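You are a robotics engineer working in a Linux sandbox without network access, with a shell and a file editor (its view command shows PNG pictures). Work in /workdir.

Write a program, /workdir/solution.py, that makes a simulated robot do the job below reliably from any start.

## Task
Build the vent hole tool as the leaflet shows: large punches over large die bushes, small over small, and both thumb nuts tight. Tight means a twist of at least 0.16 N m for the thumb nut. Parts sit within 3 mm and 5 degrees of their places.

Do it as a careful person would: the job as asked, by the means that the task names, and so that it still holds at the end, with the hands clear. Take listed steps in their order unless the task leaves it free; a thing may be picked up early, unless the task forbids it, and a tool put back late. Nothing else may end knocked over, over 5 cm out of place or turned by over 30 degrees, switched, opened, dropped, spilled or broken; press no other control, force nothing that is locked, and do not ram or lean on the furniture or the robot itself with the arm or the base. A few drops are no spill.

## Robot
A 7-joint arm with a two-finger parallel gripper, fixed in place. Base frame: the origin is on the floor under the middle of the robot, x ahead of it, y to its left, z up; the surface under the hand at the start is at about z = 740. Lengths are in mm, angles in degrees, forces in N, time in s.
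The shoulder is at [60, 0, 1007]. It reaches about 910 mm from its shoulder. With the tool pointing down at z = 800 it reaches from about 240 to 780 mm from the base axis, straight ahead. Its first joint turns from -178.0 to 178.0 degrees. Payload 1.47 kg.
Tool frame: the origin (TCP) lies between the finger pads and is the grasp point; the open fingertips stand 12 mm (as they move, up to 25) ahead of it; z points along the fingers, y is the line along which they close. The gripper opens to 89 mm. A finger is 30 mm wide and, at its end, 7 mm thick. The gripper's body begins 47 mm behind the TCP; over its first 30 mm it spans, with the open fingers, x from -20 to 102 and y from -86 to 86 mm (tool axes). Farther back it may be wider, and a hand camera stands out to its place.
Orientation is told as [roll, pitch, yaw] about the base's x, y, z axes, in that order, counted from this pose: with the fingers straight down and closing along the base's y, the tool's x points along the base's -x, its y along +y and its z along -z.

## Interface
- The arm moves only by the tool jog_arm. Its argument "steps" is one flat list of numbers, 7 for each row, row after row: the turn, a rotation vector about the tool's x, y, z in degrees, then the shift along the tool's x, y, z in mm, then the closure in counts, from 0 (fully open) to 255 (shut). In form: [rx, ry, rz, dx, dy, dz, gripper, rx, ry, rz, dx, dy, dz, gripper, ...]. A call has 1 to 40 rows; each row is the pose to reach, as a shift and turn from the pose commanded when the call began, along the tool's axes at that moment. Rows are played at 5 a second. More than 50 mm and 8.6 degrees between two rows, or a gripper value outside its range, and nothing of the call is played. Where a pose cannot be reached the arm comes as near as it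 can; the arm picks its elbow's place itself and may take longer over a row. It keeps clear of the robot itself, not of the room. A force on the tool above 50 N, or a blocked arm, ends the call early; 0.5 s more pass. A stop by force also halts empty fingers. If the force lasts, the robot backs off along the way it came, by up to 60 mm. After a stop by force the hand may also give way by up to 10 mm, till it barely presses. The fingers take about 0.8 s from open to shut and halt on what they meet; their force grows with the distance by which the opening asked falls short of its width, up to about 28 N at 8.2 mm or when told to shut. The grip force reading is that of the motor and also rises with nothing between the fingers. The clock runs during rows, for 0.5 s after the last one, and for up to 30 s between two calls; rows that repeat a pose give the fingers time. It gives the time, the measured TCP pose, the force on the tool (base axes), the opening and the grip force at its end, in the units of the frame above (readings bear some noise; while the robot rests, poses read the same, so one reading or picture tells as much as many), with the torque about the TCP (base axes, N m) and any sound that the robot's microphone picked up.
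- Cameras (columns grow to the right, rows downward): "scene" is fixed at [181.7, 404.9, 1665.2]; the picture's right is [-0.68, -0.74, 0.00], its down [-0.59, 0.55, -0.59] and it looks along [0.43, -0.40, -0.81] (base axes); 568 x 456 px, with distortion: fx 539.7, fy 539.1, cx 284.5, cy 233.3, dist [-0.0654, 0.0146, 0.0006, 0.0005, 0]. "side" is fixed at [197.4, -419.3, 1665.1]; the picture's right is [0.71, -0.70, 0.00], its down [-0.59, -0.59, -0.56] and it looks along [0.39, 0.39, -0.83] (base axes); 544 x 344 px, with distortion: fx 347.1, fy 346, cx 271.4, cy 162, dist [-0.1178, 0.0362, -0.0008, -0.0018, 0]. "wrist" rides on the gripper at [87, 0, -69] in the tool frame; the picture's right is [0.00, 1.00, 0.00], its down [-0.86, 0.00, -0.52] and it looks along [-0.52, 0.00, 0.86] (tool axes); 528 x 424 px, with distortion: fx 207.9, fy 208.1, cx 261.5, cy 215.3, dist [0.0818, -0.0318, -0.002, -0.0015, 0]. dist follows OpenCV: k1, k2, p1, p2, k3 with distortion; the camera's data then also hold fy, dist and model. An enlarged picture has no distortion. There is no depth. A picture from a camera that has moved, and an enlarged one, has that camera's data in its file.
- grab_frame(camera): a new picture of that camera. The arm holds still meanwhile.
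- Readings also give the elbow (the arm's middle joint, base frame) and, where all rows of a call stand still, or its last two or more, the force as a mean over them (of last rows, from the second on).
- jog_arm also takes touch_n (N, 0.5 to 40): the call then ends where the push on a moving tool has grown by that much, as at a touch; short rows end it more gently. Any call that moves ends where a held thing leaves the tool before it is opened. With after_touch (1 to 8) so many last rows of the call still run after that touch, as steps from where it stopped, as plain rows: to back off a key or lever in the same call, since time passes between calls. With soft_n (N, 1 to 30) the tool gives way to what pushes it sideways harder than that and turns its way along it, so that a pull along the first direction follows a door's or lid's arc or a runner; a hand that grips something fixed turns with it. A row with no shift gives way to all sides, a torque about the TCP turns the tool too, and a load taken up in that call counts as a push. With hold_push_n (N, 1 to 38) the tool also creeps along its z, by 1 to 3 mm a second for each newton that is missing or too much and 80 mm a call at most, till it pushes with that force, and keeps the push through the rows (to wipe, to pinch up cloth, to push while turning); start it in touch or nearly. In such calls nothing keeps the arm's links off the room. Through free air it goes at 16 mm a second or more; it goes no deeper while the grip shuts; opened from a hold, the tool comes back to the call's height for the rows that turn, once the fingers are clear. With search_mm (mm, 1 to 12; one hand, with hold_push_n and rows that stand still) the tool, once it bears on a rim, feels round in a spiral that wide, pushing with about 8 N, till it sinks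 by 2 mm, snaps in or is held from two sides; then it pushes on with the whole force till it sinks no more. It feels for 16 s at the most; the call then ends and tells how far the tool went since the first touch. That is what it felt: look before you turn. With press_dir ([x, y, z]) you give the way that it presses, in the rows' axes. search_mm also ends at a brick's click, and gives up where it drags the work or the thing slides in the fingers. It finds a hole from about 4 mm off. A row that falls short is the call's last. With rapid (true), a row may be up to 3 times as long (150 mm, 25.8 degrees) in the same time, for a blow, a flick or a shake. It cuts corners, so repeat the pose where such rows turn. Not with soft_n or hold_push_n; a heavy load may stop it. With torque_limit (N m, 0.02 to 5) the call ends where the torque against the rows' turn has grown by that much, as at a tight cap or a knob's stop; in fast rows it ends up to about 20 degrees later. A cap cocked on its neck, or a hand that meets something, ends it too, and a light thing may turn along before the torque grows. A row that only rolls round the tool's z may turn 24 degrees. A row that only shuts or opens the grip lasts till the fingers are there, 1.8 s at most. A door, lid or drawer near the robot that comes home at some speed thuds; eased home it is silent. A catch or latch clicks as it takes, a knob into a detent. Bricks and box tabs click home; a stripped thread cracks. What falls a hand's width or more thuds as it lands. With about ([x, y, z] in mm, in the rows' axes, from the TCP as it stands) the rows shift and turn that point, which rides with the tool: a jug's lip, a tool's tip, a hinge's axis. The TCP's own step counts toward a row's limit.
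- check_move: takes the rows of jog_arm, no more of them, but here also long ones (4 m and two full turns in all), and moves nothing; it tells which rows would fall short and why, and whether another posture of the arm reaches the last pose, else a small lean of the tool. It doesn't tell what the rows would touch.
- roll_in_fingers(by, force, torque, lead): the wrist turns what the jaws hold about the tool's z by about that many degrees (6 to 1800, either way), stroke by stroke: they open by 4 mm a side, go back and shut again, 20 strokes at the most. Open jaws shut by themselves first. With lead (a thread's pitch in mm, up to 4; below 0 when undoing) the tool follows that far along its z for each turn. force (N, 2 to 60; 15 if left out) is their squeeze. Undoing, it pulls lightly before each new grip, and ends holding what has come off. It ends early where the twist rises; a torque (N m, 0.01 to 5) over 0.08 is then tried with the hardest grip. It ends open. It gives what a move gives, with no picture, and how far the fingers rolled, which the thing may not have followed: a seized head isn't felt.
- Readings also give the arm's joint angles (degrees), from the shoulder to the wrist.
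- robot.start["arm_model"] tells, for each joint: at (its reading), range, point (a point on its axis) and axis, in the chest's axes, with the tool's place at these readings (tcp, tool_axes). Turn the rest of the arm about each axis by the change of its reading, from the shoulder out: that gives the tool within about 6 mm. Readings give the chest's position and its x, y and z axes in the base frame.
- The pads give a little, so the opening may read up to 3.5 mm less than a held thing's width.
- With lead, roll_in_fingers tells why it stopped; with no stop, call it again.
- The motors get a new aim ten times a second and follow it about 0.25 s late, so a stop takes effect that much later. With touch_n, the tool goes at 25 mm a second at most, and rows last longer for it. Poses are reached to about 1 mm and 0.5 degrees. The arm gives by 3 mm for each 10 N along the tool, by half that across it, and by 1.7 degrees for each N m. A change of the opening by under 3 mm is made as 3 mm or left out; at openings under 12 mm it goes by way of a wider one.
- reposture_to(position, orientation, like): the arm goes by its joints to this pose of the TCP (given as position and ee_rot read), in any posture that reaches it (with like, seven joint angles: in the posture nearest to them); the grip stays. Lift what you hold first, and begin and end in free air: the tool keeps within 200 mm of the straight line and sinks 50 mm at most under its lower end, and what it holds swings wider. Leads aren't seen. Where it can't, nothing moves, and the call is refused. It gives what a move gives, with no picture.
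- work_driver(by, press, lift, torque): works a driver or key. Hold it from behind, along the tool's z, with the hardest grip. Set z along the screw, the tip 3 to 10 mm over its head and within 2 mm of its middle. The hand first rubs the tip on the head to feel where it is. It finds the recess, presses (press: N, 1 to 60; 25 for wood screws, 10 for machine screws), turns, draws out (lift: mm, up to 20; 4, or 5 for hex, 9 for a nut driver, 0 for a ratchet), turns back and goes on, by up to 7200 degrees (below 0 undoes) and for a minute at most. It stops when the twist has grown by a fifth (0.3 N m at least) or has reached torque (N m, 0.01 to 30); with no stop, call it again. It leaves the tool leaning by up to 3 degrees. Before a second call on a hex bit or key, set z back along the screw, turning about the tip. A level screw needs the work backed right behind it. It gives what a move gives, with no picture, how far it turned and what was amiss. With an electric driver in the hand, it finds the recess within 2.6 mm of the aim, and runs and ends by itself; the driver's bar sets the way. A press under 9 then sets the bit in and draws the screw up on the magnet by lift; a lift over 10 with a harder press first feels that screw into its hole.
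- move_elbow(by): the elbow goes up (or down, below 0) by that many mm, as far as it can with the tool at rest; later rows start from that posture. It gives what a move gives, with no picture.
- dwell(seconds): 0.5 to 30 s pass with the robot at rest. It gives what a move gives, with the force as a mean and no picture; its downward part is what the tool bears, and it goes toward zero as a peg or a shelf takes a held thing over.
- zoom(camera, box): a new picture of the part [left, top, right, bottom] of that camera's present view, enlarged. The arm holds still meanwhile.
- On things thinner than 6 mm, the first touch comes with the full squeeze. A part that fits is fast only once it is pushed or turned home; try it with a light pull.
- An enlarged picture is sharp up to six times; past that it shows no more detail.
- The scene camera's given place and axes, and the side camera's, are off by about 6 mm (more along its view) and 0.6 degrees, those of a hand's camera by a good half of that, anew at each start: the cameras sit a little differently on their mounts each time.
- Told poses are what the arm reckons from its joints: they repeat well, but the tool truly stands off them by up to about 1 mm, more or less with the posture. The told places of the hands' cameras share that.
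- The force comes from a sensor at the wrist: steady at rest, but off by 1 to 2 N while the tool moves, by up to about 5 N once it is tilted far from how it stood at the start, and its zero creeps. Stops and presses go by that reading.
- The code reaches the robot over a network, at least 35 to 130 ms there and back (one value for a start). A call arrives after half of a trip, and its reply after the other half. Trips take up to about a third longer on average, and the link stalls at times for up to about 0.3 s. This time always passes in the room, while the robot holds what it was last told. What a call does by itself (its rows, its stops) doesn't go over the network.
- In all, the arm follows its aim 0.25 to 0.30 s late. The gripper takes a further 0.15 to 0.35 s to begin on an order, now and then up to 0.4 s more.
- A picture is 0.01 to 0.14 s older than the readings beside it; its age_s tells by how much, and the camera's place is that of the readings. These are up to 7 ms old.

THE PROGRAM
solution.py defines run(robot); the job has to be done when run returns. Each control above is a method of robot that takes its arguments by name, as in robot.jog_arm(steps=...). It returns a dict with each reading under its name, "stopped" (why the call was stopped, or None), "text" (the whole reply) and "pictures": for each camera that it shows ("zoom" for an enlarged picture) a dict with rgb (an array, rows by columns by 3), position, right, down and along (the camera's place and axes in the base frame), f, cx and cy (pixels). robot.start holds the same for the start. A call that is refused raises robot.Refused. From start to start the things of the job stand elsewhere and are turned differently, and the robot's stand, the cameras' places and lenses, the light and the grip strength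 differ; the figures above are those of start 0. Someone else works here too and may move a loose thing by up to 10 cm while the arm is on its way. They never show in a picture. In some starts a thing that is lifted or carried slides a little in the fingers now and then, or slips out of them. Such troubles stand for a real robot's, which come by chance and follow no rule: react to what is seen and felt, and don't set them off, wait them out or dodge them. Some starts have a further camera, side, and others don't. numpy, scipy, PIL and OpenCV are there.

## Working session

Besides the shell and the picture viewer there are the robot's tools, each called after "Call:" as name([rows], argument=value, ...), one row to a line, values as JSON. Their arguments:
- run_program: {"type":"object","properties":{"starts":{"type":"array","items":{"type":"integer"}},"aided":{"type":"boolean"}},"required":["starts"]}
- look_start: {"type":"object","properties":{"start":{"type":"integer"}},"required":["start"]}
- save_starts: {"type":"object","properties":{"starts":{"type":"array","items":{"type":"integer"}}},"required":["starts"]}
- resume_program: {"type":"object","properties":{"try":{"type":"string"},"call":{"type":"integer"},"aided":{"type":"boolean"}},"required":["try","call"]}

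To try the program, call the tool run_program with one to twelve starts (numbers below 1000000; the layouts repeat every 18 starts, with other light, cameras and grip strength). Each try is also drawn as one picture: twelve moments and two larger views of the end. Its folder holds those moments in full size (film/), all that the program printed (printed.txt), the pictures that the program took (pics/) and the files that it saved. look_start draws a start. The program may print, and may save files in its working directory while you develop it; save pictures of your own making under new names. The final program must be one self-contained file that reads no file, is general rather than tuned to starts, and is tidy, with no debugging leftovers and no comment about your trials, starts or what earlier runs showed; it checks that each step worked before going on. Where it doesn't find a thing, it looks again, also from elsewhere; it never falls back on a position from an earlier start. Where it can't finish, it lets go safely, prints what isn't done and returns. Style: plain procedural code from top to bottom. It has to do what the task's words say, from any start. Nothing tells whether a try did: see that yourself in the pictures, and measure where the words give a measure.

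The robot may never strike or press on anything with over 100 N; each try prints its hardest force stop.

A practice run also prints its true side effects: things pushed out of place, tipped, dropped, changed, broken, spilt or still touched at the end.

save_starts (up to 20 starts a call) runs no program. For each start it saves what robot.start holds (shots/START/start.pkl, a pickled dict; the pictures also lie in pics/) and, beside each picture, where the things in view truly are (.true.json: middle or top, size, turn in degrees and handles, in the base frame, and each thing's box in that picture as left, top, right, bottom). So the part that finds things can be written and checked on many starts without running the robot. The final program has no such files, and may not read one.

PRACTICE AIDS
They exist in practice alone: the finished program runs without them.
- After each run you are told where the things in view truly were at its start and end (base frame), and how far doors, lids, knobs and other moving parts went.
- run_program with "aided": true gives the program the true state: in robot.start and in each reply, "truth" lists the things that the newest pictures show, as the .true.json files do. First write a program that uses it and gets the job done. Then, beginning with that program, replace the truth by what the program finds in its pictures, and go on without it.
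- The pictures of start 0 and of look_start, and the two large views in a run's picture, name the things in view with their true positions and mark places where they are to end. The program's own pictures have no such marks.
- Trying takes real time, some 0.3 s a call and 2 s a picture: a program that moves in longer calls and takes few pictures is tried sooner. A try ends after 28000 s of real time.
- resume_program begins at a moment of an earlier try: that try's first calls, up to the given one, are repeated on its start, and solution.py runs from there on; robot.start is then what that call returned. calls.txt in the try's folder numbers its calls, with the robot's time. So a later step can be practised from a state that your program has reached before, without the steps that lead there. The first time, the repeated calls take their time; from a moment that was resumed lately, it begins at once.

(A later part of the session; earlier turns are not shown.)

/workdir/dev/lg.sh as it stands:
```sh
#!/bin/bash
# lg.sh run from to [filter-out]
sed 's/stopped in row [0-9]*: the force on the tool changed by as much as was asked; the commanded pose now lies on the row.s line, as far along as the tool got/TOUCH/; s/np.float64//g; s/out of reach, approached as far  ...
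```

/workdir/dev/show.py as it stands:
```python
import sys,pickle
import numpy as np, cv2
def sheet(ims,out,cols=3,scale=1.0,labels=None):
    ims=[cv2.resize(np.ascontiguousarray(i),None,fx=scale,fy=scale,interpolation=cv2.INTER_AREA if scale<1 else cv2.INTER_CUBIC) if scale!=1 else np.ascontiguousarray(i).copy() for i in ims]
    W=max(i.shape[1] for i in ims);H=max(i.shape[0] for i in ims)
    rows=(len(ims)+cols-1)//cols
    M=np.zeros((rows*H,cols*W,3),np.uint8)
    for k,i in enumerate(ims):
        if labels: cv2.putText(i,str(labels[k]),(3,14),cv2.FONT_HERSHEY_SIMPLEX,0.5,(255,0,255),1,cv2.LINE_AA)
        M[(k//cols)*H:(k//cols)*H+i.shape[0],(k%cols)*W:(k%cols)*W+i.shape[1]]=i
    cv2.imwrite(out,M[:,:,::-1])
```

Call:
run_program(starts=[6,11,17,9,19,20,21,23,25,28,30,31])

```text
start 6: the program ran to its end; ended at 1363 s after 785 calls; force stops 0; side effects: none; picture: runs/015_start6/film.png
truly, at the start (base frame, mm): large die bush middle [415.0, 306.0, 751.0], turned 28.0 degrees; large spring sleeve middle [762.0, -235.0, 751.0], turned -3.0 degrees; large punch middle [501.0, -272.0, 760.0], turned -67.0 degrees; small die bush middle [485.0, 541.0, 751.0], turned -63.0 degrees; small spring sleeve middle [630.0, 148.0, 751.0], turned 73.0 degrees; small punch middle [541.0, -171.0, 760.0], turned 0.0 degrees; large die bush middle [505.0, 208.0, 751.0], turned -155.0 degrees; large spring sleeve middle [605.0, -93.0, 751.0], turned -137.0 degrees; large punch middle [546.0, -342.0, 760.0], turned -125.0 degrees; small die bush middle [549.0, 278.0, 751.0], turned -157.0 degrees; small spring sleeve middle [553.0, -86.0, 751.0], turned -160.0 degrees; small punch middle [801.0, -280.0, 760.0], turned 144.0 degrees; punch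 guide middle [574.0, 425.0, 746.0], turned -78.0 degrees; striker bar middle [733.0, 442.0, 745.0], turned -81.0 degrees; brass spacer middle [627.0, -33.0, 747.0], turned 18.0 degrees; buffer ring middle [491.0, -58.0, 744.0], turned -93.0 degrees
truly, at the end (base frame, mm): large die bush middle [560.0, 84.0, 761.0], turned 55.0 degrees; large spring sleeve middle [560.0, 150.0, 796.0], turned -60.0 degrees; large punch middle [560.0, 150.0, 796.0], turned -95.0 degrees; small die bush middle [560.0, 116.0, 761.0], turned 179.0 degrees; small spring sleeve middle [560.0, 50.0, 796.0], turned 133.0 degrees; small punch middle [560.0, 50.0, 796.0], turned 79.0 degrees; large die bush middle [559.0, 150.0, 761.0], turned 127.0 degrees; large spring sleeve middle [560.0, 84.0, 796.0], turned -60.0 degrees; large punch middle [560.0, 84.0, 796.0], turned -30.0 degrees; small die bush middle [560.0, 50.0, 761.0], turned -96.0 degrees; small spring sleeve middle [560.0, 116.0, 796.0], turned -60.0 degrees; small punch middle [560.0, 116.0, 796.0], turned -120.0 degrees; punch guide middle [560.0, 100.0, 782.0], turned -90.0 degrees; striker bar middle [560.0, 100.0, 822.0], turned -90.0 degrees; brass spacer middle [560.0, 16.0, 769.0], turned 84.0 degrees; buffer ring middle [560.0, 184.0, 831.0], turned -63.0 degrees
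built 20 surveys 9 t 1362.7

start 11: the program ran to its end; ended at 1068 s after 530 calls; force stops 0; side effects: none; picture: runs/015_start11/film.png
truly, at the start (base frame, mm): large die bush middle [500.0, 378.0, 751.0], turned 171.0 degrees; large spring sleeve middle [710.0, -1.0, 751.0], turned 164.0 degrees; large punch middle [519.0, -112.0, 760.0], turned 99.0 degrees; small die bush middle [554.0, 28.0, 751.0], turned 157.0 degrees; small spring sleeve middle [741.0, -55.0, 751.0], turned 160.0 degrees; small punch middle [805.0, -163.0, 760.0], turned 20.0 degrees; large die bush middle [762.0, 171.0, 751.0], turned 129.0 degrees; large spring sleeve middle [785.0, -53.0, 751.0], turned 10.0 degrees; large punch middle [565.0, -375.0, 760.0], turned -164.0 degrees; small die bush middle [638.0, 168.0, 751.0], turned -65.0 degrees; small spring sleeve middle [616.0, -101.0, 751.0], turned -57.0 degrees; small punch middle [709.0, 46.0, 760.0], turned 98.0 degrees; punch guide middle [576.0, 432.0, 746.0], turned 86.0 degrees; striker bar middle [799.0, 397.0, 745.0], turned -75.0 degrees; brass spacer middle [601.0, 242.0, 747.0], turned 95.0 degrees; buffer ring middle [664.0, 57.0, 744.0], turned 154.0 degrees
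truly, at the end (base frame, mm): large die bush middle [610.0, 100.0, 761.0], turned 40.0 degrees; large spring sleeve middle [610.0, 34.0, 796.0], turned -128.0 degrees; large punch middle [610.0, 34.0, 796.0], turned 172.0 degrees; small die bush middle [610.0, 66.0, 761.0], turned 63.0 degrees; small spring sleeve middle [610.0, 66.0, 796.0], turned -105.0 degrees; small punch middle [610.0, 0.0, 796.0], turned -20.0 degrees; large die bush middle [610.0, 34.0, 761.0], turned 69.0 degrees; large spring sleeve middle [610.0, 100.0, 796.0], turned -56.0 degrees; large punch middle [611.0, 100.0, 796.0], turned 172.0 degrees; small spring sleeve middle [610.0, -1.0, 796.0], turned -69.0 degrees; small punch middle [611.0, 66.0, 796.0], turned 162.0 degrees; punch guide middle [610.0, 50.0, 782.0], turned -90.0 degrees; striker bar middle [610.0, 50.0, 822.0], turned 90.0 degrees; brass spacer middle [610.0, -34.0, 769.0], turned 74.0 degrees; buffer ring middle [610.0, -34.0, 831.0], turned 154.0 degrees; brass spacer middle [610.0, 134.0, 769.0], turned 112.0 degrees
built 20 surveys 3 t 1067.6

start 17: the program ran to its end; ended at 699 s after 508 calls; force stops 0; side effects: none; picture: runs/015_start17/film.png
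truly, at the start (base frame, mm): large die bush middle [699.0, 176.0, 751.0], turned -119.0 degrees; large spring sleeve middle [728.0, 87.0, 751.0], turned 116.0 degrees; large punch middle [602.0, 59.0, 760.0], turned 4.0 degrees; small die bush middle [542.0, 336.0, 751.0], turned -4.0 degrees; small spring sleeve middle [756.0, -152.0, 751.0], turned 105.0 degrees; small punch middle [655.0, -370.0, 760.0], turned -93.0 degrees; large die bush middle [565.0, 426.0, 751.0], turned 25.0 degrees; large spring sleeve middle [506.0, -24.0, 751.0], turned -165.0 degrees; large punch middle [775.0, -318.0, 760.0], turned 96.0 degrees; small die bush middle [376.0, 230.0, 751.0], turned 3.0 degrees; small spring sleeve middle [614.0, 133.0, 751.0], turned 76.0 degrees; small punch middle [699.0, 30.0, 760.0], turned 23.0 degrees; punch guide middle [531.0, 562.0, 746.0], turned -133.0 degrees; striker bar middle [738.0, 509.0, 745.0], turned 102.0 degrees; brass spacer middle [602.0, 329.0, 747.0], turned -168.0 degrees; buffer ring middle [723.0, 337.0, 744.0], turned -99.0 degrees
truly, at the end (base frame, mm): 
Not done: large die bush, small die bush, large die bush, brass spacer, brass spacer, punch guide, small spring sleeve, large spring sleeve, small spring sleeve, large spring sleeve, small punch, large punch, small punch, large punch, striker bar, buffer ring, buffer ring, thumb nut, thumb nut
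built 1 surveys 6 t 698.8

start 9: the program ran to its end; ended at 1790 s after 1184 calls; force stops 0; side effects: none; picture: runs/015_start9/film.png
truly, at the start (base frame, mm): large die bush middle [594.0, 20.0, 751.0], turned -65.0 degrees; large spring sleeve middle [627.0, 157.0, 751.0], turned 114.0 degrees; large punch middle [388.0, -253.0, 760.0], turned -167.0 degrees; small die bush middle [405.0, 264.0, 751.0], turned -145.0 degrees; small spring sleeve middle [794.0, -118.0, 751.0], turned -132.0 degrees; small punch middle [489.0, -270.0, 760.0], turned -117.0 degrees; large die bush middle [426.0, 580.0, 751.0], turned 149.0 degrees; large spring sleeve middle [556.0, 62.0, 751.0], turned 90.0 degrees; large punch middle [677.0, 194.0, 760.0], turned 149.0 degrees; small die bush middle [484.0, 421.0, 751.0], turned -146.0 degrees; small spring sleeve middle [524.0, -71.0, 751.0], turned 64.0 degrees; small punch middle [515.0, 59.0, 760.0], turned -167.0 degrees; punch guide middle [589.0, 553.0, 746.0], turned -76.0 degrees; striker bar middle [725.0, 462.0, 745.0], turned -76.0 degrees; brass spacer middle [438.0, 196.0, 747.0], turned -11.0 degrees; buffer ring middle [808.0, -72.0, 744.0], turned 41.0 degrees
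truly, at the end (base frame, mm): large die bush middle [561.0, 250.0, 761.0], turned -158.0 degrees; large spring sleeve middle [570.0, 251.0, 799.0], turned 29.0 degrees; large punch middle [560.0, 184.0, 796.0], turned -69.0 degrees; small die bush middle [560.0, 216.0, 761.0], turned 88.0 degrees; small spring sleeve middle [560.0, 150.0, 796.0], turned -63.0 degrees; small punch middle [560.0, 216.0, 796.0], turned -10.0 degrees; large die bush middle [560.0, 184.0, 761.0], turned 151.0 degrees; large spring sleeve middle [560.0, 184.0, 796.0], turned -121.0 degrees; large punch middle [713.0, 265.0, 748.0], turned -91.0 degrees; small die bush middle [560.0, 150.0, 761.0], turned -101.0 degrees; small spring sleeve middle [560.0, 216.0, 796.0], turned 162.0 degrees; small punch middle [560.0, 150.0, 796.0], turned -122.0 degrees; punch guide middle [560.0, 200.0, 782.0], turned -90.0 degrees; striker bar middle [725.0, 462.0, 745.0], turned -76.0 degrees; brass spacer middle [560.0, 284.0, 769.0], turned 10.0 degrees; buffer ring middle [808.0, -72.0, 744.0], turned 41.0 degrees
Not done: large spring sleeve, large punch, striker bar, buffer ring, buffer ring, thumb nut, thumb nut
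built 13 surveys 20 t 1789.5

start 19: the program ran to its end; ended at 1052 s after 769 calls; force stops 0; side effects: none; picture: runs/015_start19/film.png
truly, at the start (base frame, mm): large die bush middle [672.0, -47.0, 751.0], turned 34.0 degrees; large spring sleeve middle [412.0, -220.0, 751.0], turned 116.0 degrees; large punch middle [551.0, -299.0, 760.0], turned 79.0 degrees; small die bush middle [723.0, -57.0, 751.0], turned 70.0 degrees; small spring sleeve middle [486.0, -278.0, 751.0], turned 163.0 degrees; small punch middle [368.0, -463.0, 760.0], turned 154.0 degrees; large die bush middle [422.0, 377.0, 751.0], turned 160.0 degrees; large spring sleeve middle [540.0, -340.0, 751.0], turned 176.0 degrees; large punch middle [678.0, -140.0, 760.0], turned 149.0 degrees; small die bush middle [568.0, 384.0, 751.0], turned 119.0 degrees; small spring sleeve middle [617.0, -239.0, 751.0], turned 57.0 degrees; small punch middle [673.0, -194.0, 760.0], turned -33.0 degrees; punch guide middle [443.0, 182.0, 746.0], turned -157.0 degrees; striker bar middle [641.0, 187.0, 745.0], turned -85.0 degrees; brass spacer middle [755.0, -4.0, 747.0], turned -137.0 degrees; buffer ring middle [635.0, 11.0, 744.0], turned 48.0 degrees
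truly, at the end (base frame, mm): large die bush middle [672.0, -47.0, 751.0], turned 34.0 degrees; large spring sleeve middle [412.0, -220.0, 751.0], turned 116.0 degrees; large punch middle [551.0, -299.0, 760.0], turned 79.0 degrees; small die bush middle [436.0, -108.0, 751.0], turned 56.0 degrees; small spring sleeve middle [486.0, -278.0, 751.0], turned 163.0 degrees; small punch middle [368.0, -463.0, 760.0], turned 154.0 degrees; large die bush middle [422.0, 377.0, 751.0], turned 160.0 degrees; large spring sleeve middle [540.0, -340.0, 751.0], turned 176.0 degrees; large punch middle [678.0, -140.0, 760.0], turned 149.0 degrees; small die bush middle [564.0, -120.0, 770.0], turned -110.0 degrees; small spring sleeve middle [617.0, -239.0, 751.0], turned 57.0 degrees; small punch middle [673.0, -194.0, 760.0], turned -33.0 degrees; punch guide middle [443.0, 182.0, 746.0], turned -157.0 degrees; striker bar middle [641.0, 187.0, 745.0], turned -85.0 degrees; brass spacer middle [755.0, -4.0, 747.0], turned -137.0 degrees; buffer ring middle [635.0, 11.0, 744.0], turned 48.0 degrees
Not done: small die bush, large die bush, small die bush, large die bush, brass spacer, brass spacer, punch guide, small spring sleeve, large spring sleeve, small spring sleeve, large spring sleeve, small punch, large punch, small punch, large punch, striker bar, buffer ring, buffer ring, thumb nut, thumb nut
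built 0 surveys 5 t 1052.0

start 20: the program ran to its end; ended at 1379 s after 723 calls; force stops 0; side effects: none; picture: runs/015_start20/film.png
truly, at the start (base frame, mm): large die bush middle [763.0, 277.0, 751.0], turned 41.0 degrees; large spring sleeve middle [493.0, -98.0, 751.0], turned -160.0 degrees; large punch middle [560.0, -109.0, 760.0], turned -172.0 degrees; small die bush middle [523.0, 128.0, 751.0], turned 48.0 degrees; small spring sleeve middle [431.0, -426.0, 751.0], turned -70.0 degrees; small punch middle [749.0, -262.0, 760.0], turned 119.0 degrees; large die bush middle [513.0, 169.0, 751.0], turned -53.0 degrees; large spring sleeve middle [682.0, -164.0, 751.0], turned 153.0 degrees; large punch middle [784.0, -377.0, 760.0], turned 32.0 degrees; small die bush middle [474.0, 102.0, 751.0], turned 87.0 degrees; small spring sleeve middle [477.0, -179.0, 751.0], turned -106.0 degrees; small punch middle [657.0, -321.0, 760.0], turned -130.0 degrees; punch guide middle [623.0, 219.0, 746.0], turned -93.0 degrees; striker bar middle [714.0, 70.0, 745.0], turned 101.0 degrees; brass spacer middle [658.0, -237.0, 747.0], turned -69.0 degrees; buffer ring middle [662.0, -119.0, 744.0], turned 161.0 degrees
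truly, at the end (base frame, mm): large die bush middle [610.0, -116.0, 761.0], turned -41.0 degrees; large spring sleeve middle [610.0, -50.0, 796.0], turned 139.0 degrees; large punch middle [610.0, -116.0, 796.0], turned 140.0 degrees; small die bush middle [610.0, -150.0, 761.0], turned 123.0 degrees; small punch middle [610.0, -151.0, 796.0], turned -156.0 degrees; large die bush middle [611.0, -50.0, 761.0], turned -163.0 degrees; large spring sleeve middle [610.0, -116.0, 796.0], turned 93.0 degrees; large punch middle [610.0, -50.0, 796.0], turned 119.0 degrees; small die bush middle [610.0, -84.0, 761.0], turned 110.0 degrees; small spring sleeve middle [610.0, -151.0, 796.0], turned -15.0 degrees; punch guide middle [610.0, -100.0, 782.0], turned -90.0 degrees; striker bar middle [610.0, -100.0, 822.0], turned -90.0 degrees; brass spacer middle [610.0, -184.0, 769.0], turned -56.0 degrees; buffer ring middle [610.0, -16.0, 831.0], turned 165.0 degrees; brass spacer middle [610.0, -16.0, 769.0], turned 129.0 degrees; buffer ring middle [610.0, -184.0, 831.0], turned -11.0 degrees
built 20 surveys 5 t 1379.1

start 21: the program ran to its end; ended at 962 s after 619 calls; force stops 0; side effects: none; picture: runs/015_start21/film.png
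truly, at the start (base frame, mm): large die bush middle [740.0, 177.0, 751.0], turned 74.0 degrees; large spring sleeve middle [671.0, 17.0, 751.0], turned -25.0 degrees; large punch middle [682.0, 164.0, 760.0], turned 126.0 degrees; small die bush middle [584.0, 219.0, 751.0], turned 42.0 degrees; small spring sleeve middle [490.0, -391.0, 751.0], turned -91.0 degrees; small punch middle [505.0, -170.0, 760.0], turned -133.0 degrees; large die bush middle [692.0, 111.0, 751.0], turned -81.0 degrees; large spring sleeve middle [602.0, -183.0, 751.0], turned 97.0 degrees; large punch middle [642.0, -39.0, 760.0], turned -35.0 degrees; small die bush middle [828.0, 286.0, 751.0], turned -27.0 degrees; small spring sleeve middle [620.0, -126.0, 751.0], turned 80.0 degrees; small punch middle [558.0, -148.0, 760.0], turned 104.0 degrees; punch guide middle [471.0, -25.0, 746.0], turned 109.0 degrees; striker bar middle [503.0, 272.0, 745.0], turned -79.0 degrees; brass spacer middle [670.0, 395.0, 747.0], turned 41.0 degrees; buffer ring middle [436.0, 144.0, 744.0], turned 0.0 degrees
truly, at the end (base frame, mm): large die bush middle [740.0, 177.0, 751.0], turned 74.0 degrees; large spring sleeve middle [671.0, 17.0, 751.0], turned -25.0 degrees; large punch middle [682.0, 164.0, 760.0], turned 126.0 degrees; small die bush middle [487.0, -48.0, 760.0], turned 83.0 degrees; small spring sleeve middle [490.0, -391.0, 751.0], turned -91.0 degrees; small punch middle [505.0, -170.0, 760.0], turned -133.0 degrees; large die bush middle [560.0, -16.0, 761.0], turned -31.0 degrees; large spring sleeve middle [602.0, -183.0, 751.0], turned 97.0 degrees; large punch middle [642.0, -39.0, 760.0], turned -35.0 degrees; small die bush middle [560.0, -50.0, 761.0], turned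 43.0 degrees; small spring sleeve middle [620.0, -126.0, 751.0], turned 80.0 degrees; small punch middle [558.0, -148.0, 760.0], turned 104.0 degrees; punch guide middle [471.0, -25.0, 746.0], turned 109.0 degrees; striker bar middle [503.0, 272.0, 745.0], turned -79.0 degrees; brass spacer middle [670.0, 395.0, 747.0], turned 41.0 degrees; buffer ring middle [436.0, 144.0, 744.0], turned 0.0 degrees
Not done: small die bush, large die bush, brass spacer, brass spacer, punch guide, small spring sleeve, large spring sleeve, small spring sleeve, large spring sleeve, small punch, large punch, small punch, large punch, striker bar, buffer ring, buffer ring, thumb nut, thumb nut
built 2 surveys 12 t 961.5

start 23: the program ran to its end; ended at 1528 s after 843 calls; force stops 0; side effects: none; picture: runs/015_start23/film.png
truly, at the start (base frame, mm): large die bush middle [696.0, -141.0, 751.0], turned -76.0 degrees; large spring sleeve middle [743.0, -340.0, 751.0], turned 141.0 degrees; large punch middle [604.0, -150.0, 760.0], turned 123.0 degrees; small die bush middle [396.0, 52.0, 751.0], turned -90.0 degrees; small spring sleeve middle [583.0, -192.0, 751.0], turned -62.0 degrees; small punch middle [654.0, -83.0, 760.0], turned 174.0 degrees; large die bush middle [486.0, -109.0, 751.0], turned -72.0 degrees; large spring sleeve middle [581.0, -553.0, 751.0], turned 142.0 degrees; large punch middle [525.0, -184.0, 760.0], turned 0.0 degrees; small die bush middle [430.0, 179.0, 751.0], turned 177.0 degrees; small spring sleeve middle [633.0, -199.0, 751.0], turned 143.0 degrees; small punch middle [440.0, -456.0, 760.0], turned 152.0 degrees; punch guide middle [580.0, 298.0, 746.0], turned 85.0 degrees; striker bar middle [699.0, 71.0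, 745.0], turned -92.0 degrees; brass spacer middle [364.0, 157.0, 747.0], turned 147.0 degrees; buffer ring middle [427.0, -102.0, 744.0], turned 2.0 degrees
truly, at the end (base frame, mm): large die bush middle [560.0, -66.0, 761.0], turned -131.0 degrees; large spring sleeve middle [561.0, -1.0, 796.0], turned 8.0 degrees; large punch middle [560.0, -1.0, 796.0], turned 71.0 degrees; small spring sleeve middle [561.0, -34.0, 796.0], turned 9.0 degrees; large die bush middle [560.0, 0.0, 761.0], turned -170.0 degrees; large spring sleeve middle [560.0, -66.0, 796.0], turned 124.0 degrees; large punch middle [560.0, -67.0, 796.0], turned -63.0 degrees; small spring sleeve middle [560.0, -100.0, 796.0], turned -138.0 degrees; small punch middle [560.0, -100.0, 796.0], turned 150.0 degrees; punch guide middle [560.0, -50.0, 782.0], turned -90.0 degrees; striker bar middle [560.0, -50.0, 822.0], turned 90.0 degrees; brass spacer middle [560.0, 34.0, 769.0], turned 125.0 degrees; buffer ring middle [560.0, 34.0, 831.0], turned 24.0 degrees; buffer ring middle [560.0, -134.0, 831.0], turned 171.0 degrees; thumb nut middle [560.0, -134.0, 844.0], turned 78.0 degrees; thumb nut middle [560.0, 34.0, 844.0], turned -98.0 degrees
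built 20 surveys 8 t 1528.0

start 25: the program ran to its end; ended at 1360 s after 718 calls; force stops 0; side effects: none; picture: runs/015_start25/film.png
truly, at the start (base frame, mm): large die bush middle [621.0, 188.0, 751.0], turned 0.0 degrees; large spring sleeve middle [442.0, 43.0, 751.0], turned 127.0 degrees; large punch middle [504.0, -315.0, 760.0], turned 68.0 degrees; small die bush middle [614.0, 300.0, 751.0], turned -42.0 degrees; small spring sleeve middle [399.0, -3.0, 751.0], turned -74.0 degrees; small punch middle [623.0, -248.0, 760.0], turned -50.0 degrees; large die bush middle [555.0, 54.0, 751.0], turned -128.0 degrees; large spring sleeve middle [557.0, -392.0, 751.0], turned -64.0 degrees; large punch middle [498.0, -161.0, 760.0], turned -113.0 degrees; small die bush middle [482.0, 38.0, 751.0], turned -179.0 degrees; small spring sleeve middle [725.0, -50.0, 751.0], turned 16.0 degrees; small punch middle [690.0, -52.0, 760.0], turned 163.0 degrees; punch guide middle [470.0, 449.0, 746.0], turned -75.0 degrees; striker bar middle [697.0, 363.0, 745.0], turned 108.0 degrees; brass spacer middle [551.0, 4.0, 747.0], turned -78.0 degrees; buffer ring middle [533.0, 200.0, 744.0], turned 110.0 degrees
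truly, at the end (base frame, mm): large die bush middle [610.0, 34.0, 761.0], turned -100.0 degrees; large spring sleeve middle [610.0, 33.0, 796.0], turned 52.0 degrees; large punch middle [610.0, 33.0, 796.0], turned 164.0 degrees; small die bush middle [610.0, 66.0, 761.0], turned 133.0 degrees; small spring sleeve middle [610.0, 66.0, 796.0], turned 30.0 degrees; small punch middle [610.0, 65.0, 796.0], turned -91.0 degrees; large die bush middle [610.0, 100.0, 761.0], turned 143.0 degrees; large spring sleeve middle [610.0, 100.0, 796.0], turned -93.0 degrees; large punch middle [610.0, 100.0, 796.0], turned -153.0 degrees; small die bush middle [610.0, 0.0, 761.0], turned -92.0 degrees; small spring sleeve middle [610.0, -1.0, 796.0], turned 88.0 degrees; small punch middle [610.0, -1.0, 796.0], turned -133.0 degrees; punch guide middle [610.0, 50.0, 782.0], turned -90.0 degrees; striker bar middle [610.0, 49.0, 822.0], turned 90.0 degrees; brass spacer middle [610.0, 134.0, 769.0], turned -57.0 degrees; buffer ring middle [610.0, 134.0, 831.0], turned 102.0 degrees
built 20 surveys 4 t 1359.7

start 28: the program ran to its end; ended at 779 s after 558 calls; force stops 0; side effects: none; picture: runs/015_start28/film.png
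truly, at the start (base frame, mm): large die bush middle [614.0, 277.0, 751.0], turned -95.0 degrees; large spring sleeve middle [574.0, -102.0, 751.0], turned -14.0 degrees; large punch middle [552.0, 2.0, 760.0], turned 113.0 degrees; small die bush middle [348.0, 589.0, 751.0], turned 115.0 degrees; small spring sleeve middle [629.0, 176.0, 751.0], turned -42.0 degrees; small punch middle [672.0, 5.0, 760.0], turned 173.0 degrees; large die bush middle [615.0, 604.0, 751.0], turned -143.0 degrees; large spring sleeve middle [521.0, -214.0, 751.0], turned -161.0 degrees; large punch middle [563.0, -222.0, 760.0], turned -147.0 degrees; small die bush middle [475.0, 408.0, 751.0], turned 17.0 degrees; small spring sleeve middle [556.0, 39.0, 751.0], turned 3.0 degrees; small punch middle [529.0, -112.0, 760.0], turned 3.0 degrees; punch guide middle [609.0, 465.0, 746.0], turned -98.0 degrees; striker bar middle [718.0, 434.0, 745.0], turned -114.0 degrees; brass spacer middle [375.0, 531.0, 747.0], turned -156.0 degrees; buffer ring middle [495.0, -75.0, 744.0], turned -102.0 degrees
truly, at the end (base frame, mm): large die bush middle [614.0, 277.0, 751.0], turned -95.0 degrees; large spring sleeve middle [574.0, -102.0, 751.0], turned -14.0 degrees; large punch middle [552.0, 2.0, 760.0], turned 113.0 degrees; small die bush middle [347.0, 589.0, 751.0], turned 107.0 degrees; small spring sleeve middle [647.0, 126.0, 751.0], turned -48.0 degrees; small punch middle [672.0, 5.0, 760.0], turned 173.0 degrees; large die bush middle [560.0, 184.0, 761.0], turned -131.0 degrees; large spring sleeve middle [521.0, -214.0, 751.0], turned -161.0 degrees; large punch middle [563.0, -222.0, 760.0], turned -147.0 degrees; small die bush middle [559.0, 150.0, 761.0], turned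 54.0 degrees; small spring sleeve middle [556.0, 39.0, 751.0], turned 3.0 degrees; small punch middle [529.0, -112.0, 760.0], turned 3.0 degrees; punch guide middle [609.0, 465.0, 746.0], turned -98.0 degrees; striker bar middle [718.0, 434.0, 745.0], turned -114.0 degrees; brass spacer middle [375.0, 531.0, 747.0], turned -156.0 degrees; buffer ring middle [495.0, -75.0, 744.0], turned -102.0 degrees
Not done: small die bush, large die bush, brass spacer, brass spacer, punch guide, small spring sleeve, large spring sleeve, small spring sleeve, large spring sleeve, small punch, large punch, small punch, large punch, striker bar, buffer ring, buffer ring, thumb nut, thumb nut
built 2 surveys 2 t 779.0

start 30: the program ran to its end; ended at 1484 s after 789 calls; force stops 0; side effects: none; picture: runs/015_start30/film.png
truly, at the start (base frame, mm): large die bush middle [541.0, 176.0, 751.0], turned 179.0 degrees; large spring sleeve middle [498.0, -384.0, 751.0], turned 92.0 degrees; large punch middle [649.0, -121.0, 760.0], turned 112.0 degrees; small die bush middle [710.0, 28.0, 751.0], turned 78.0 degrees; small spring sleeve middle [599.0, -499.0, 751.0], turned -107.0 degrees; small punch middle [461.0, -307.0, 760.0], turned -166.0 degrees; large die bush middle [416.0, 135.0, 751.0], turned 118.0 degrees; large spring sleeve middle [757.0, -358.0, 751.0], turned -17.0 degrees; large punch middle [790.0, -246.0, 760.0], turned -178.0 degrees; small die bush middle [442.0, 44.0, 751.0], turned -11.0 degrees; small spring sleeve middle [545.0, -194.0, 751.0], turned 131.0 degrees; small punch middle [755.0, -72.0, 760.0], turned 179.0 degrees; punch guide middle [634.0, 308.0, 746.0], turned -91.0 degrees; striker bar middle [709.0, 315.0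, 745.0], turned -81.0 degrees; brass spacer middle [506.0, 340.0, 747.0], turned -39.0 degrees; buffer ring middle [446.0, -79.0, 744.0], turned -70.0 degrees
truly, at the end (base frame, mm): large die bush middle [560.0, -15.0, 761.0], turned -142.0 degrees; large spring sleeve middle [560.0, -17.0, 796.0], turned 165.0 degrees; large punch middle [560.0, 50.0, 796.0], turned 64.0 degrees; small die bush middle [560.0, -50.0, 761.0], turned 165.0 degrees; small spring sleeve middle [560.0, -50.0, 796.0], turned 2.0 degrees; small punch middle [560.0, -50.0, 796.0], turned 179.0 degrees; large die bush middle [560.0, 50.0, 761.0], turned 7.0 degrees; large spring sleeve middle [561.0, 50.0, 796.0], turned 11.0 degrees; large punch middle [560.0, -16.0, 796.0], turned 140.0 degrees; small die bush middle [560.0, 16.0, 761.0], turned -107.0 degrees; small spring sleeve middle [560.0, 16.0, 796.0], turned 52.0 degrees; small punch middle [560.0, 16.0, 796.0], turned -71.0 degrees; punch guide middle [560.0, 0.0, 782.0], turned -90.0 degrees; striker bar middle [560.0, 0.0, 822.0], turned -90.0 degrees; brass spacer middle [560.0, -84.0, 769.0], turned -80.0 degrees; buffer ring middle [560.0, 84.0, 831.0], turned -28.0 degrees
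built 20 surveys 6 t 1484.2

start 31: the program ran to its end; ended at 1302 s after 685 calls; force stops 0; side effects: none; picture: runs/015_start31/film.png
truly, at the start (base frame, mm): large die bush middle [676.0, -79.0, 751.0], turned -72.0 degrees; large spring sleeve middle [755.0, -175.0, 751.0], turned -20.0 degrees; large punch middle [621.0, 36.0, 760.0], turned 58.0 degrees; small die bush middle [366.0, -3.0, 751.0], turned -134.0 degrees; small spring sleeve middle [560.0, -196.0, 751.0], turned -136.0 degrees; small punch middle [646.0, -432.0, 760.0], turned -132.0 degrees; large die bush middle [539.0, 365.0, 751.0], turned 40.0 degrees; large spring sleeve middle [419.0, -343.0, 751.0], turned 77.0 degrees; large punch middle [386.0, -288.0, 760.0], turned -166.0 degrees; small die bush middle [505.0, 101.0, 751.0], turned -33.0 degrees; small spring sleeve middle [485.0, -213.0, 751.0], turned 33.0 degrees; small punch middle [493.0, -141.0, 760.0], turned 9.0 degrees; punch guide middle [453.0, 331.0, 746.0], turned -86.0 degrees; striker bar middle [659.0, 173.0, 745.0], turned -100.0 degrees; brass spacer middle [753.0, 147.0, 747.0], turned -25.0 degrees; buffer ring middle [668.0, 21.0, 744.0], turned -133.0 degrees
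truly, at the end (base frame, mm): large die bush middle [560.0, -16.0, 761.0], turned -5.0 degrees; large spring sleeve middle [560.0, 51.0, 796.0], turned -51.0 degrees; large punch middle [560.0, 51.0, 796.0], turned 39.0 degrees; small die bush middle [560.0, -50.0, 761.0], turned -43.0 degrees; small spring sleeve middle [560.0, 16.0, 796.0], turned 174.0 degrees; small punch middle [560.0, -50.0, 796.0], turned -149.0 degrees; large spring sleeve middle [560.0, -16.0, 796.0], turned 50.0 degrees; large punch middle [560.0, -16.0, 796.0], turned -176.0 degrees; small spring sleeve middle [559.0, -50.0, 796.0], turned 119.0 degrees; small punch middle [560.0, 16.0, 796.0], turned 102.0 degrees; punch guide middle [560.0, 0.0, 782.0], turned -90.0 degrees; striker bar middle [560.0, 0.0, 822.0], turned -90.0 degrees; brass spacer middle [560.0, 84.0, 769.0], turned -60.0 degrees; buffer ring middle [560.0, 84.0, 831.0], turned -100.0 degrees; brass spacer middle [560.0, -84.0, 769.0], turned -83.0 degrees; buffer ring middle [560.0, -84.0, 831.0], turned 160.0 degrees
built 20 surveys 5 t 1301.9
```

```bash
cd /workdir; for s in 17; do echo == $s; W=190 dev/lg.sh 015_start$s 0 260; done
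```

```text
== 17
  39.3 base base 559.9,99.7,740.2 y90.2 s0.63 [-1.08 -1.87 -1.07 -0.28 -0.24 -0.28]
  39.3 seek large punch [' 602.1,58.4,740.0 y0.0 s0.54', ' 206.0,411.5,740.0 y180.0 LYING s0.34', ' 200.0,-251.5,740.0 y180.0 LYING s0.34', ' 218.0,-283.0,740.0 y264.0 LYING s0.33', ' 200.0,
  62.4  look large punch 602.1,58.4,740.0 y0.0 s0.54 -> ['large punch 601.9,58.7,740.0 y0.0 s0.94', 'small punch 603.9,59.3,740.0 y0.0 s0.41']
  62.4 STEP 0 small die bush try 1 call 39
  65.0  look small die bush 541.9,336.2,740.0 y0.0 s0.73 -> ['small die bush 541.7,335.7,740.0 y0.0 s0.76', 'small punch 543.8,336.8,740.0 y0.0 s0.71']
  68.6  hover room 6.0 cost 0.0 turn 0 tilt 0 slide 0 z 14.0 True [0.06 0.25 0.  ] yaw 0.0 s0.71
  72.9  taken gap 15.1 force 28.2 err [0.11 0.38 0.09]
  72.9    in hand [-0.12] s0.78
  77.5 INJECT small die bush 1/23 [541.6 336.5 901.8]
  77.5  FALL [541.6 336.5 901.8]
  77.5 STEP 0 small die bush try 2 call 51
  93.5 STEP 0 small die bush try 3 call 77
 108.1  look small die bush 541.4,335.4,740.0 y0.0 s0.85 -> ['small die bush 541.4,334.9,740.0 y0.0 s0.76', 'small punch 543.6,336.0,740.0 y0.0 s0.71']
 112.1  hover room 6.0 cost 0.0 turn 0 tilt 0 slide 0 z 14.0 True [-0.09 -0.08  0.  ] yaw 0.0 s0.73
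 116.3  taken gap 16.0 force 28.4 err [ 0.36 -0.02  0.19]
 116.3    in hand [-0.31] s0.78
 122.7  held [0.01] s0.84 [ 0.02 -0.08] s0.84 gap 16.0 force 27.9
 124.0   lined up [-0.1  -0.21  3.1 ] yaw 0 0.0 j3 6
 127.6   down 0 [ 0.2  -0.21  0.  ] [-0.2, 0.0, 0.6]
 131.1  seated None [ 0.18 -0.37  0.  ] s0.76
 131.1 STEP 1 large die bush try 1 call 95
 135.2  look large die bush 698.6,175.6,740.0 y0.0 s0.75 -> ['large die bush 698.6,175.6,740.0 y0.0 s0.69', 'large punch 700.6,176.6,740.0 y0.0 s0.68']
 138.3  hover room 6.0 cost 0.0 turn 0 tilt 0 slide 0 z 14.0 True [ 0.4  -0.05  0.  ] yaw 0.0 s0.79
 142.4  taken gap 21.6 force 28.0 err [-0.3  -0.09  0.22]
 142.4    in hand [-0.45] s0.81
 149.2 INJECT large die bush hover [560.1  83.7 813.4]
 149.2  FALL [560.1  83.7 813.4]
 149.2 STEP 1 large die bush try 2 call 108
 186.6 seek large die bush [' 552.7,83.5,752.8 y0.0 s0.39', ' 559.0,48.0,750.4 y0.0 s0.40', ' 552.8,83.4,752.5 y0.0 s0.39', ' 559.8,49.0,752.8 y0.0 s0.38', ' 601.2,57.7,752.3 y0.0 s0.38', ' 
 195.3  look large die bush 552.7,83.5,752.8 y0.0 s0.39 -> ['large die bush 550.1,83.5,752.8 y0.0 s0.31']
 196.4  look large die bush 559.0,48.0,750.4 y0.0 s0.40 -> ['large die bush 560.9,51.8,750.4 y0.0 s0.32']
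 200.3  look large die bush 600.5,723.5,740.0 y96.0 LYING s0.45 -> ['large die bush 595.5,733.0,740.0 y92.0 LYING s0.26']
 204.5  look large die bush 564.9,84.7,762.0 y0.0 LYING s0.29 -> ['large die bush 562.9,83.2,762.0 y0.0 LYING s0.29']
 208.6  look large die bush 548.0,728.0,740.0 y84.0 LYING s0.42 -> ['large die bush 548.0,728.0,740.0 y84.0 LYING s0.00']
 208.6 STEP 1 large die bush try 3 call 150
 211.3  look large die bush 565.3,426.3,740.0 y0.0 s0.73 -> ['large die bush 565.3,425.7,740.0 y0.0 s0.74', 'large punch 566.9,427.4,740.0 y0.0 s0.69']
 214.8  hover room 6.0 cost 0.0 turn 0 tilt 0 slide 0 z 14.0 True [-0.25  0.28  0.  ] yaw 0.0 s0.80
 219.3  taken gap 22.0 force 26.9 err [0.35 0.45 0.12]
 219.3    in hand [-0.07] s0.81
 220.7    stop: stopped in row 5: the held thing left the tool; the commanded pose is now the measured one [0.15 0.15 0.22] [-0.5, -0.2, 0.5]
 220.7  FALL [565.3 426.  809.2]
 220.7 STEP 1 large die bush try 4 call 160
 256.7 seek large die bush [' 601.1,57.7,753.0 y0.0 s0.36', ' 553.0,83.2,753.2 y0.0 s0.39', ' 551.8,83.2,753.0 y0.0 s0.39', ' 553.1,83.4,754.0 y0.0 s0.38', ' 726.5,306.5,740.0 y72.0 LYING s0
```

```bash
cd /workdir; W=170 dev/lg.sh 015_start17 260 400 | head -50; cd dev; cat lv.py; python3 lv.py 015_start17:178,182,186,195.3,196.4,204.5 3 1
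```

```text
 265.1  look large die bush 553.0,83.2,753.2 y0.0 s0.39 -> ['large die bush 554.3,83.3,753.2 y0.0 s0.35']
 267.4  look large die bush 726.5,306.5,740.0 y72.0 LYING s0.30 -> ['large die bush 729.5,308.0,740.0 y80.0 LYING s0.33', 'large die bush 726.5,292.0,740.0 y0.0 LYING s0.
 267.4  look large die bush 957.5,-146.5,740.0 y0.0 LYING s0.37 -> ['large die bush 957.5,-146.5,740.0 y0.0 LYING s0.00']
 270.6  look large die bush 561.1,50.1,755.7 y0.0 s0.34 -> ['large die bush 562.1,51.3,755.7 y0.0 s0.33']
 270.6  look large die bush 926.0,351.5,740.0 y84.0 LYING s0.32 -> ['large die bush 926.0,351.5,740.0 y84.0 LYING s0.00']
 270.6 STEP 1 large die bush try 5 call 200
 273.9  look large die bush 564.4,425.4,740.0 y0.0 s0.73 -> ['large die bush 564.3,425.5,740.0 y0.0 s0.73', 'large punch 565.8,426.6,740.0 y0.0 s0.66']
 277.8  hover room 6.0 cost 0.0 turn 0 tilt 0 slide 0 z 14.0 True [ 0.15 -0.37  0.  ] yaw 0.0 s0.79
 281.8  taken gap 21.6 force 27.3 err [-0.55 -0.19 -0.08]
 281.8    in hand [-0.31] s0.81
 288.2  held [0.86] s0.86 [ 0.85 -0.2 ] s0.86 gap 21.2 force 27.5
 289.8   lined up [ 0.71  0.16 11.6 ] yaw -22 0.0 j3 -29
 291.2   down 0 [ 0.31 -0.24 23.6 ] [-0.7, 0.2, 1.3]
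 292.8   down 1 [ 0.49  0.15 23.5 ] [-0.2, 0.2, 0.9]
 296.2   down 2 [ 0.7   0.81 23.6 ] [-0.8, 0.0, 1.0]
 299.7   down 3 [ 0.46 -0.57 23.8 ] [-0.3, 1.0, 1.2]
 303.1   down 4 [-0.33  0.55 23.5 ] [-0.8, 0.2, 1.2]
 306.6   down 5 [ 1.05  0.13 23.6 ] [-0.9, 0.1, 1.3]
 310.1   down 6 [-0.14  0.95 23.4 ] [-0.7, -0.3, 1.3]
 313.4   down 7 [ 1.24 -0.97 24.1 ] [-0.9, 0.4, 0.8]
 316.9   down 8 [-0.74 -0.12 23.5 ] [-0.3, 1.2, 1.8]
 320.2   down 9 [ 1.34  1.02 23.6 ] [-0.8, -0.4, 1.3]
 323.9  held [6.9] s0.59 [ 6.89 -2.29] s0.87 gap 20.9 force 28.2
 323.9  SLID [ 6.89 -2.29]
 323.9   no fitting plan 2.1914120337822167
 328.0  held [-0.02] s0.77 [-0.01 -0.04] s0.77 gap 20.9 force 28.2
 331.6  set down large die bush 665.6,173.7,740.0 y196.0 s0.00 [0.34 0.36 1.2 ] tilt 2
 335.1 STEP 1 large die bush try 6 call 250
 337.5  look large die bush 665.6,173.7,740.0 y196.0 s1.00 -> ['large die bush 665.2,173.7,740.0 y196.0 s0.73', 'large punch 667.6,174.6,740.0 y196.0 s0.64']
 340.3  hover room 6.0 cost 0.0 turn 0 tilt 0 slide 0 z 14.0 True [0.06 0.24 0.  ] yaw 0.0 s0.74
 344.3  taken gap 20.9 force 28.0 err [-0.13  0.66  0.22]
 344.3    in hand [-0.12] s0.79
 348.7  held [0.98] s0.65 [ 0.86 -2.14] s0.88 gap 20.9 force 27.7
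 348.7  SLID [ 0.86 -2.14]
 349.7  held [0.28] s0.66 [ 0.21 -2.04] s0.87 gap 20.9 force 27.4
 349.7  SLID [ 0.21 -2.04]
 350.8  held [0.21] s0.70 [ 0.15 -1.61] s0.86 gap 20.9 force 27.5
 350.8  SLID [ 0.15 -1.61]
 353.8  held [0.02] s0.65 [0.   0.35] s0.66 gap 20.9 force 28.0
 357.5  set down large die bush 665.6,173.7,740.0 y196.0 s0.00 [ 0.53  0.64 -0.07] tilt 6
 361.5 STEP 1 large die bush try 7 call 274
 363.9  look large die bush 665.6,173.7,740.0 y196.0 s1.00 -> ['large die bush 666.2,174.2,740.0 y196.0 s0.72', 'large punch 668.5,174.7,740.0 y196.0 s0.63']
 366.6  hover room 6.0 cost 0.0 turn 0 tilt 0 slide 0 z 14.0 True [-0.29  0.19  0.  ] yaw 0.0 s0.75
 370.9  taken gap 20.9 force 28.0 err [0.25 0.48 0.12]
 370.9    in hand [0.18] s0.80
 375.3  held [1.05] s0.58 [ 0.88 -2.48] s0.88 gap 20.9 force 27.8
 375.3  SLID [ 0.88 -2.48]
 376.4  held [0.24] s0.69 [ 0.12 -1.75] s0.87 gap 20.9 force 28.1
 376.4  SLID [ 0.12 -1.75]
 377.5  held [0.21] s0.74 [ 0.1  -1.37] s0.86 gap 20.9 force 28.3
import sys,pickle,numpy as np,cv2
from show import sheet
def load(run):
    L=pickle.load(open(f'/workdir/runs/{run}/log.pkl','rb'))
    for l in L:
        if l['rgb'].ndim<3: l['rgb']=cv2.imdecode(l['rgb'],1)
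    return L
def bright(im,g=0.7): return (255*(im/255)**g).astype(np.uint8)
def at(L,t): return min(L,key=lambda l:abs(l['time']-t))
if __name__=='__main__':
    # lv.py run:t1,t2 run:t ... [cols] [scale]
    ims=[];lab=[];o=[]
    for a in sys.argv[1:]:
        if ':' not in a: o.append(float(a)); continue
        r,ts=a.split(':');L=load(r)
        for t in ts.split(','):
            l=at(L,float(t));ims.append(bright(l['rgb']));lab.append('%s %.0f %s'%(r[4:],l['time'],l['tag']))
    sheet(ims,'/workdir/pics/a.png',int(o[0]) if o else 4,o[1] if len(o)>1 else 0.75,lab)
```

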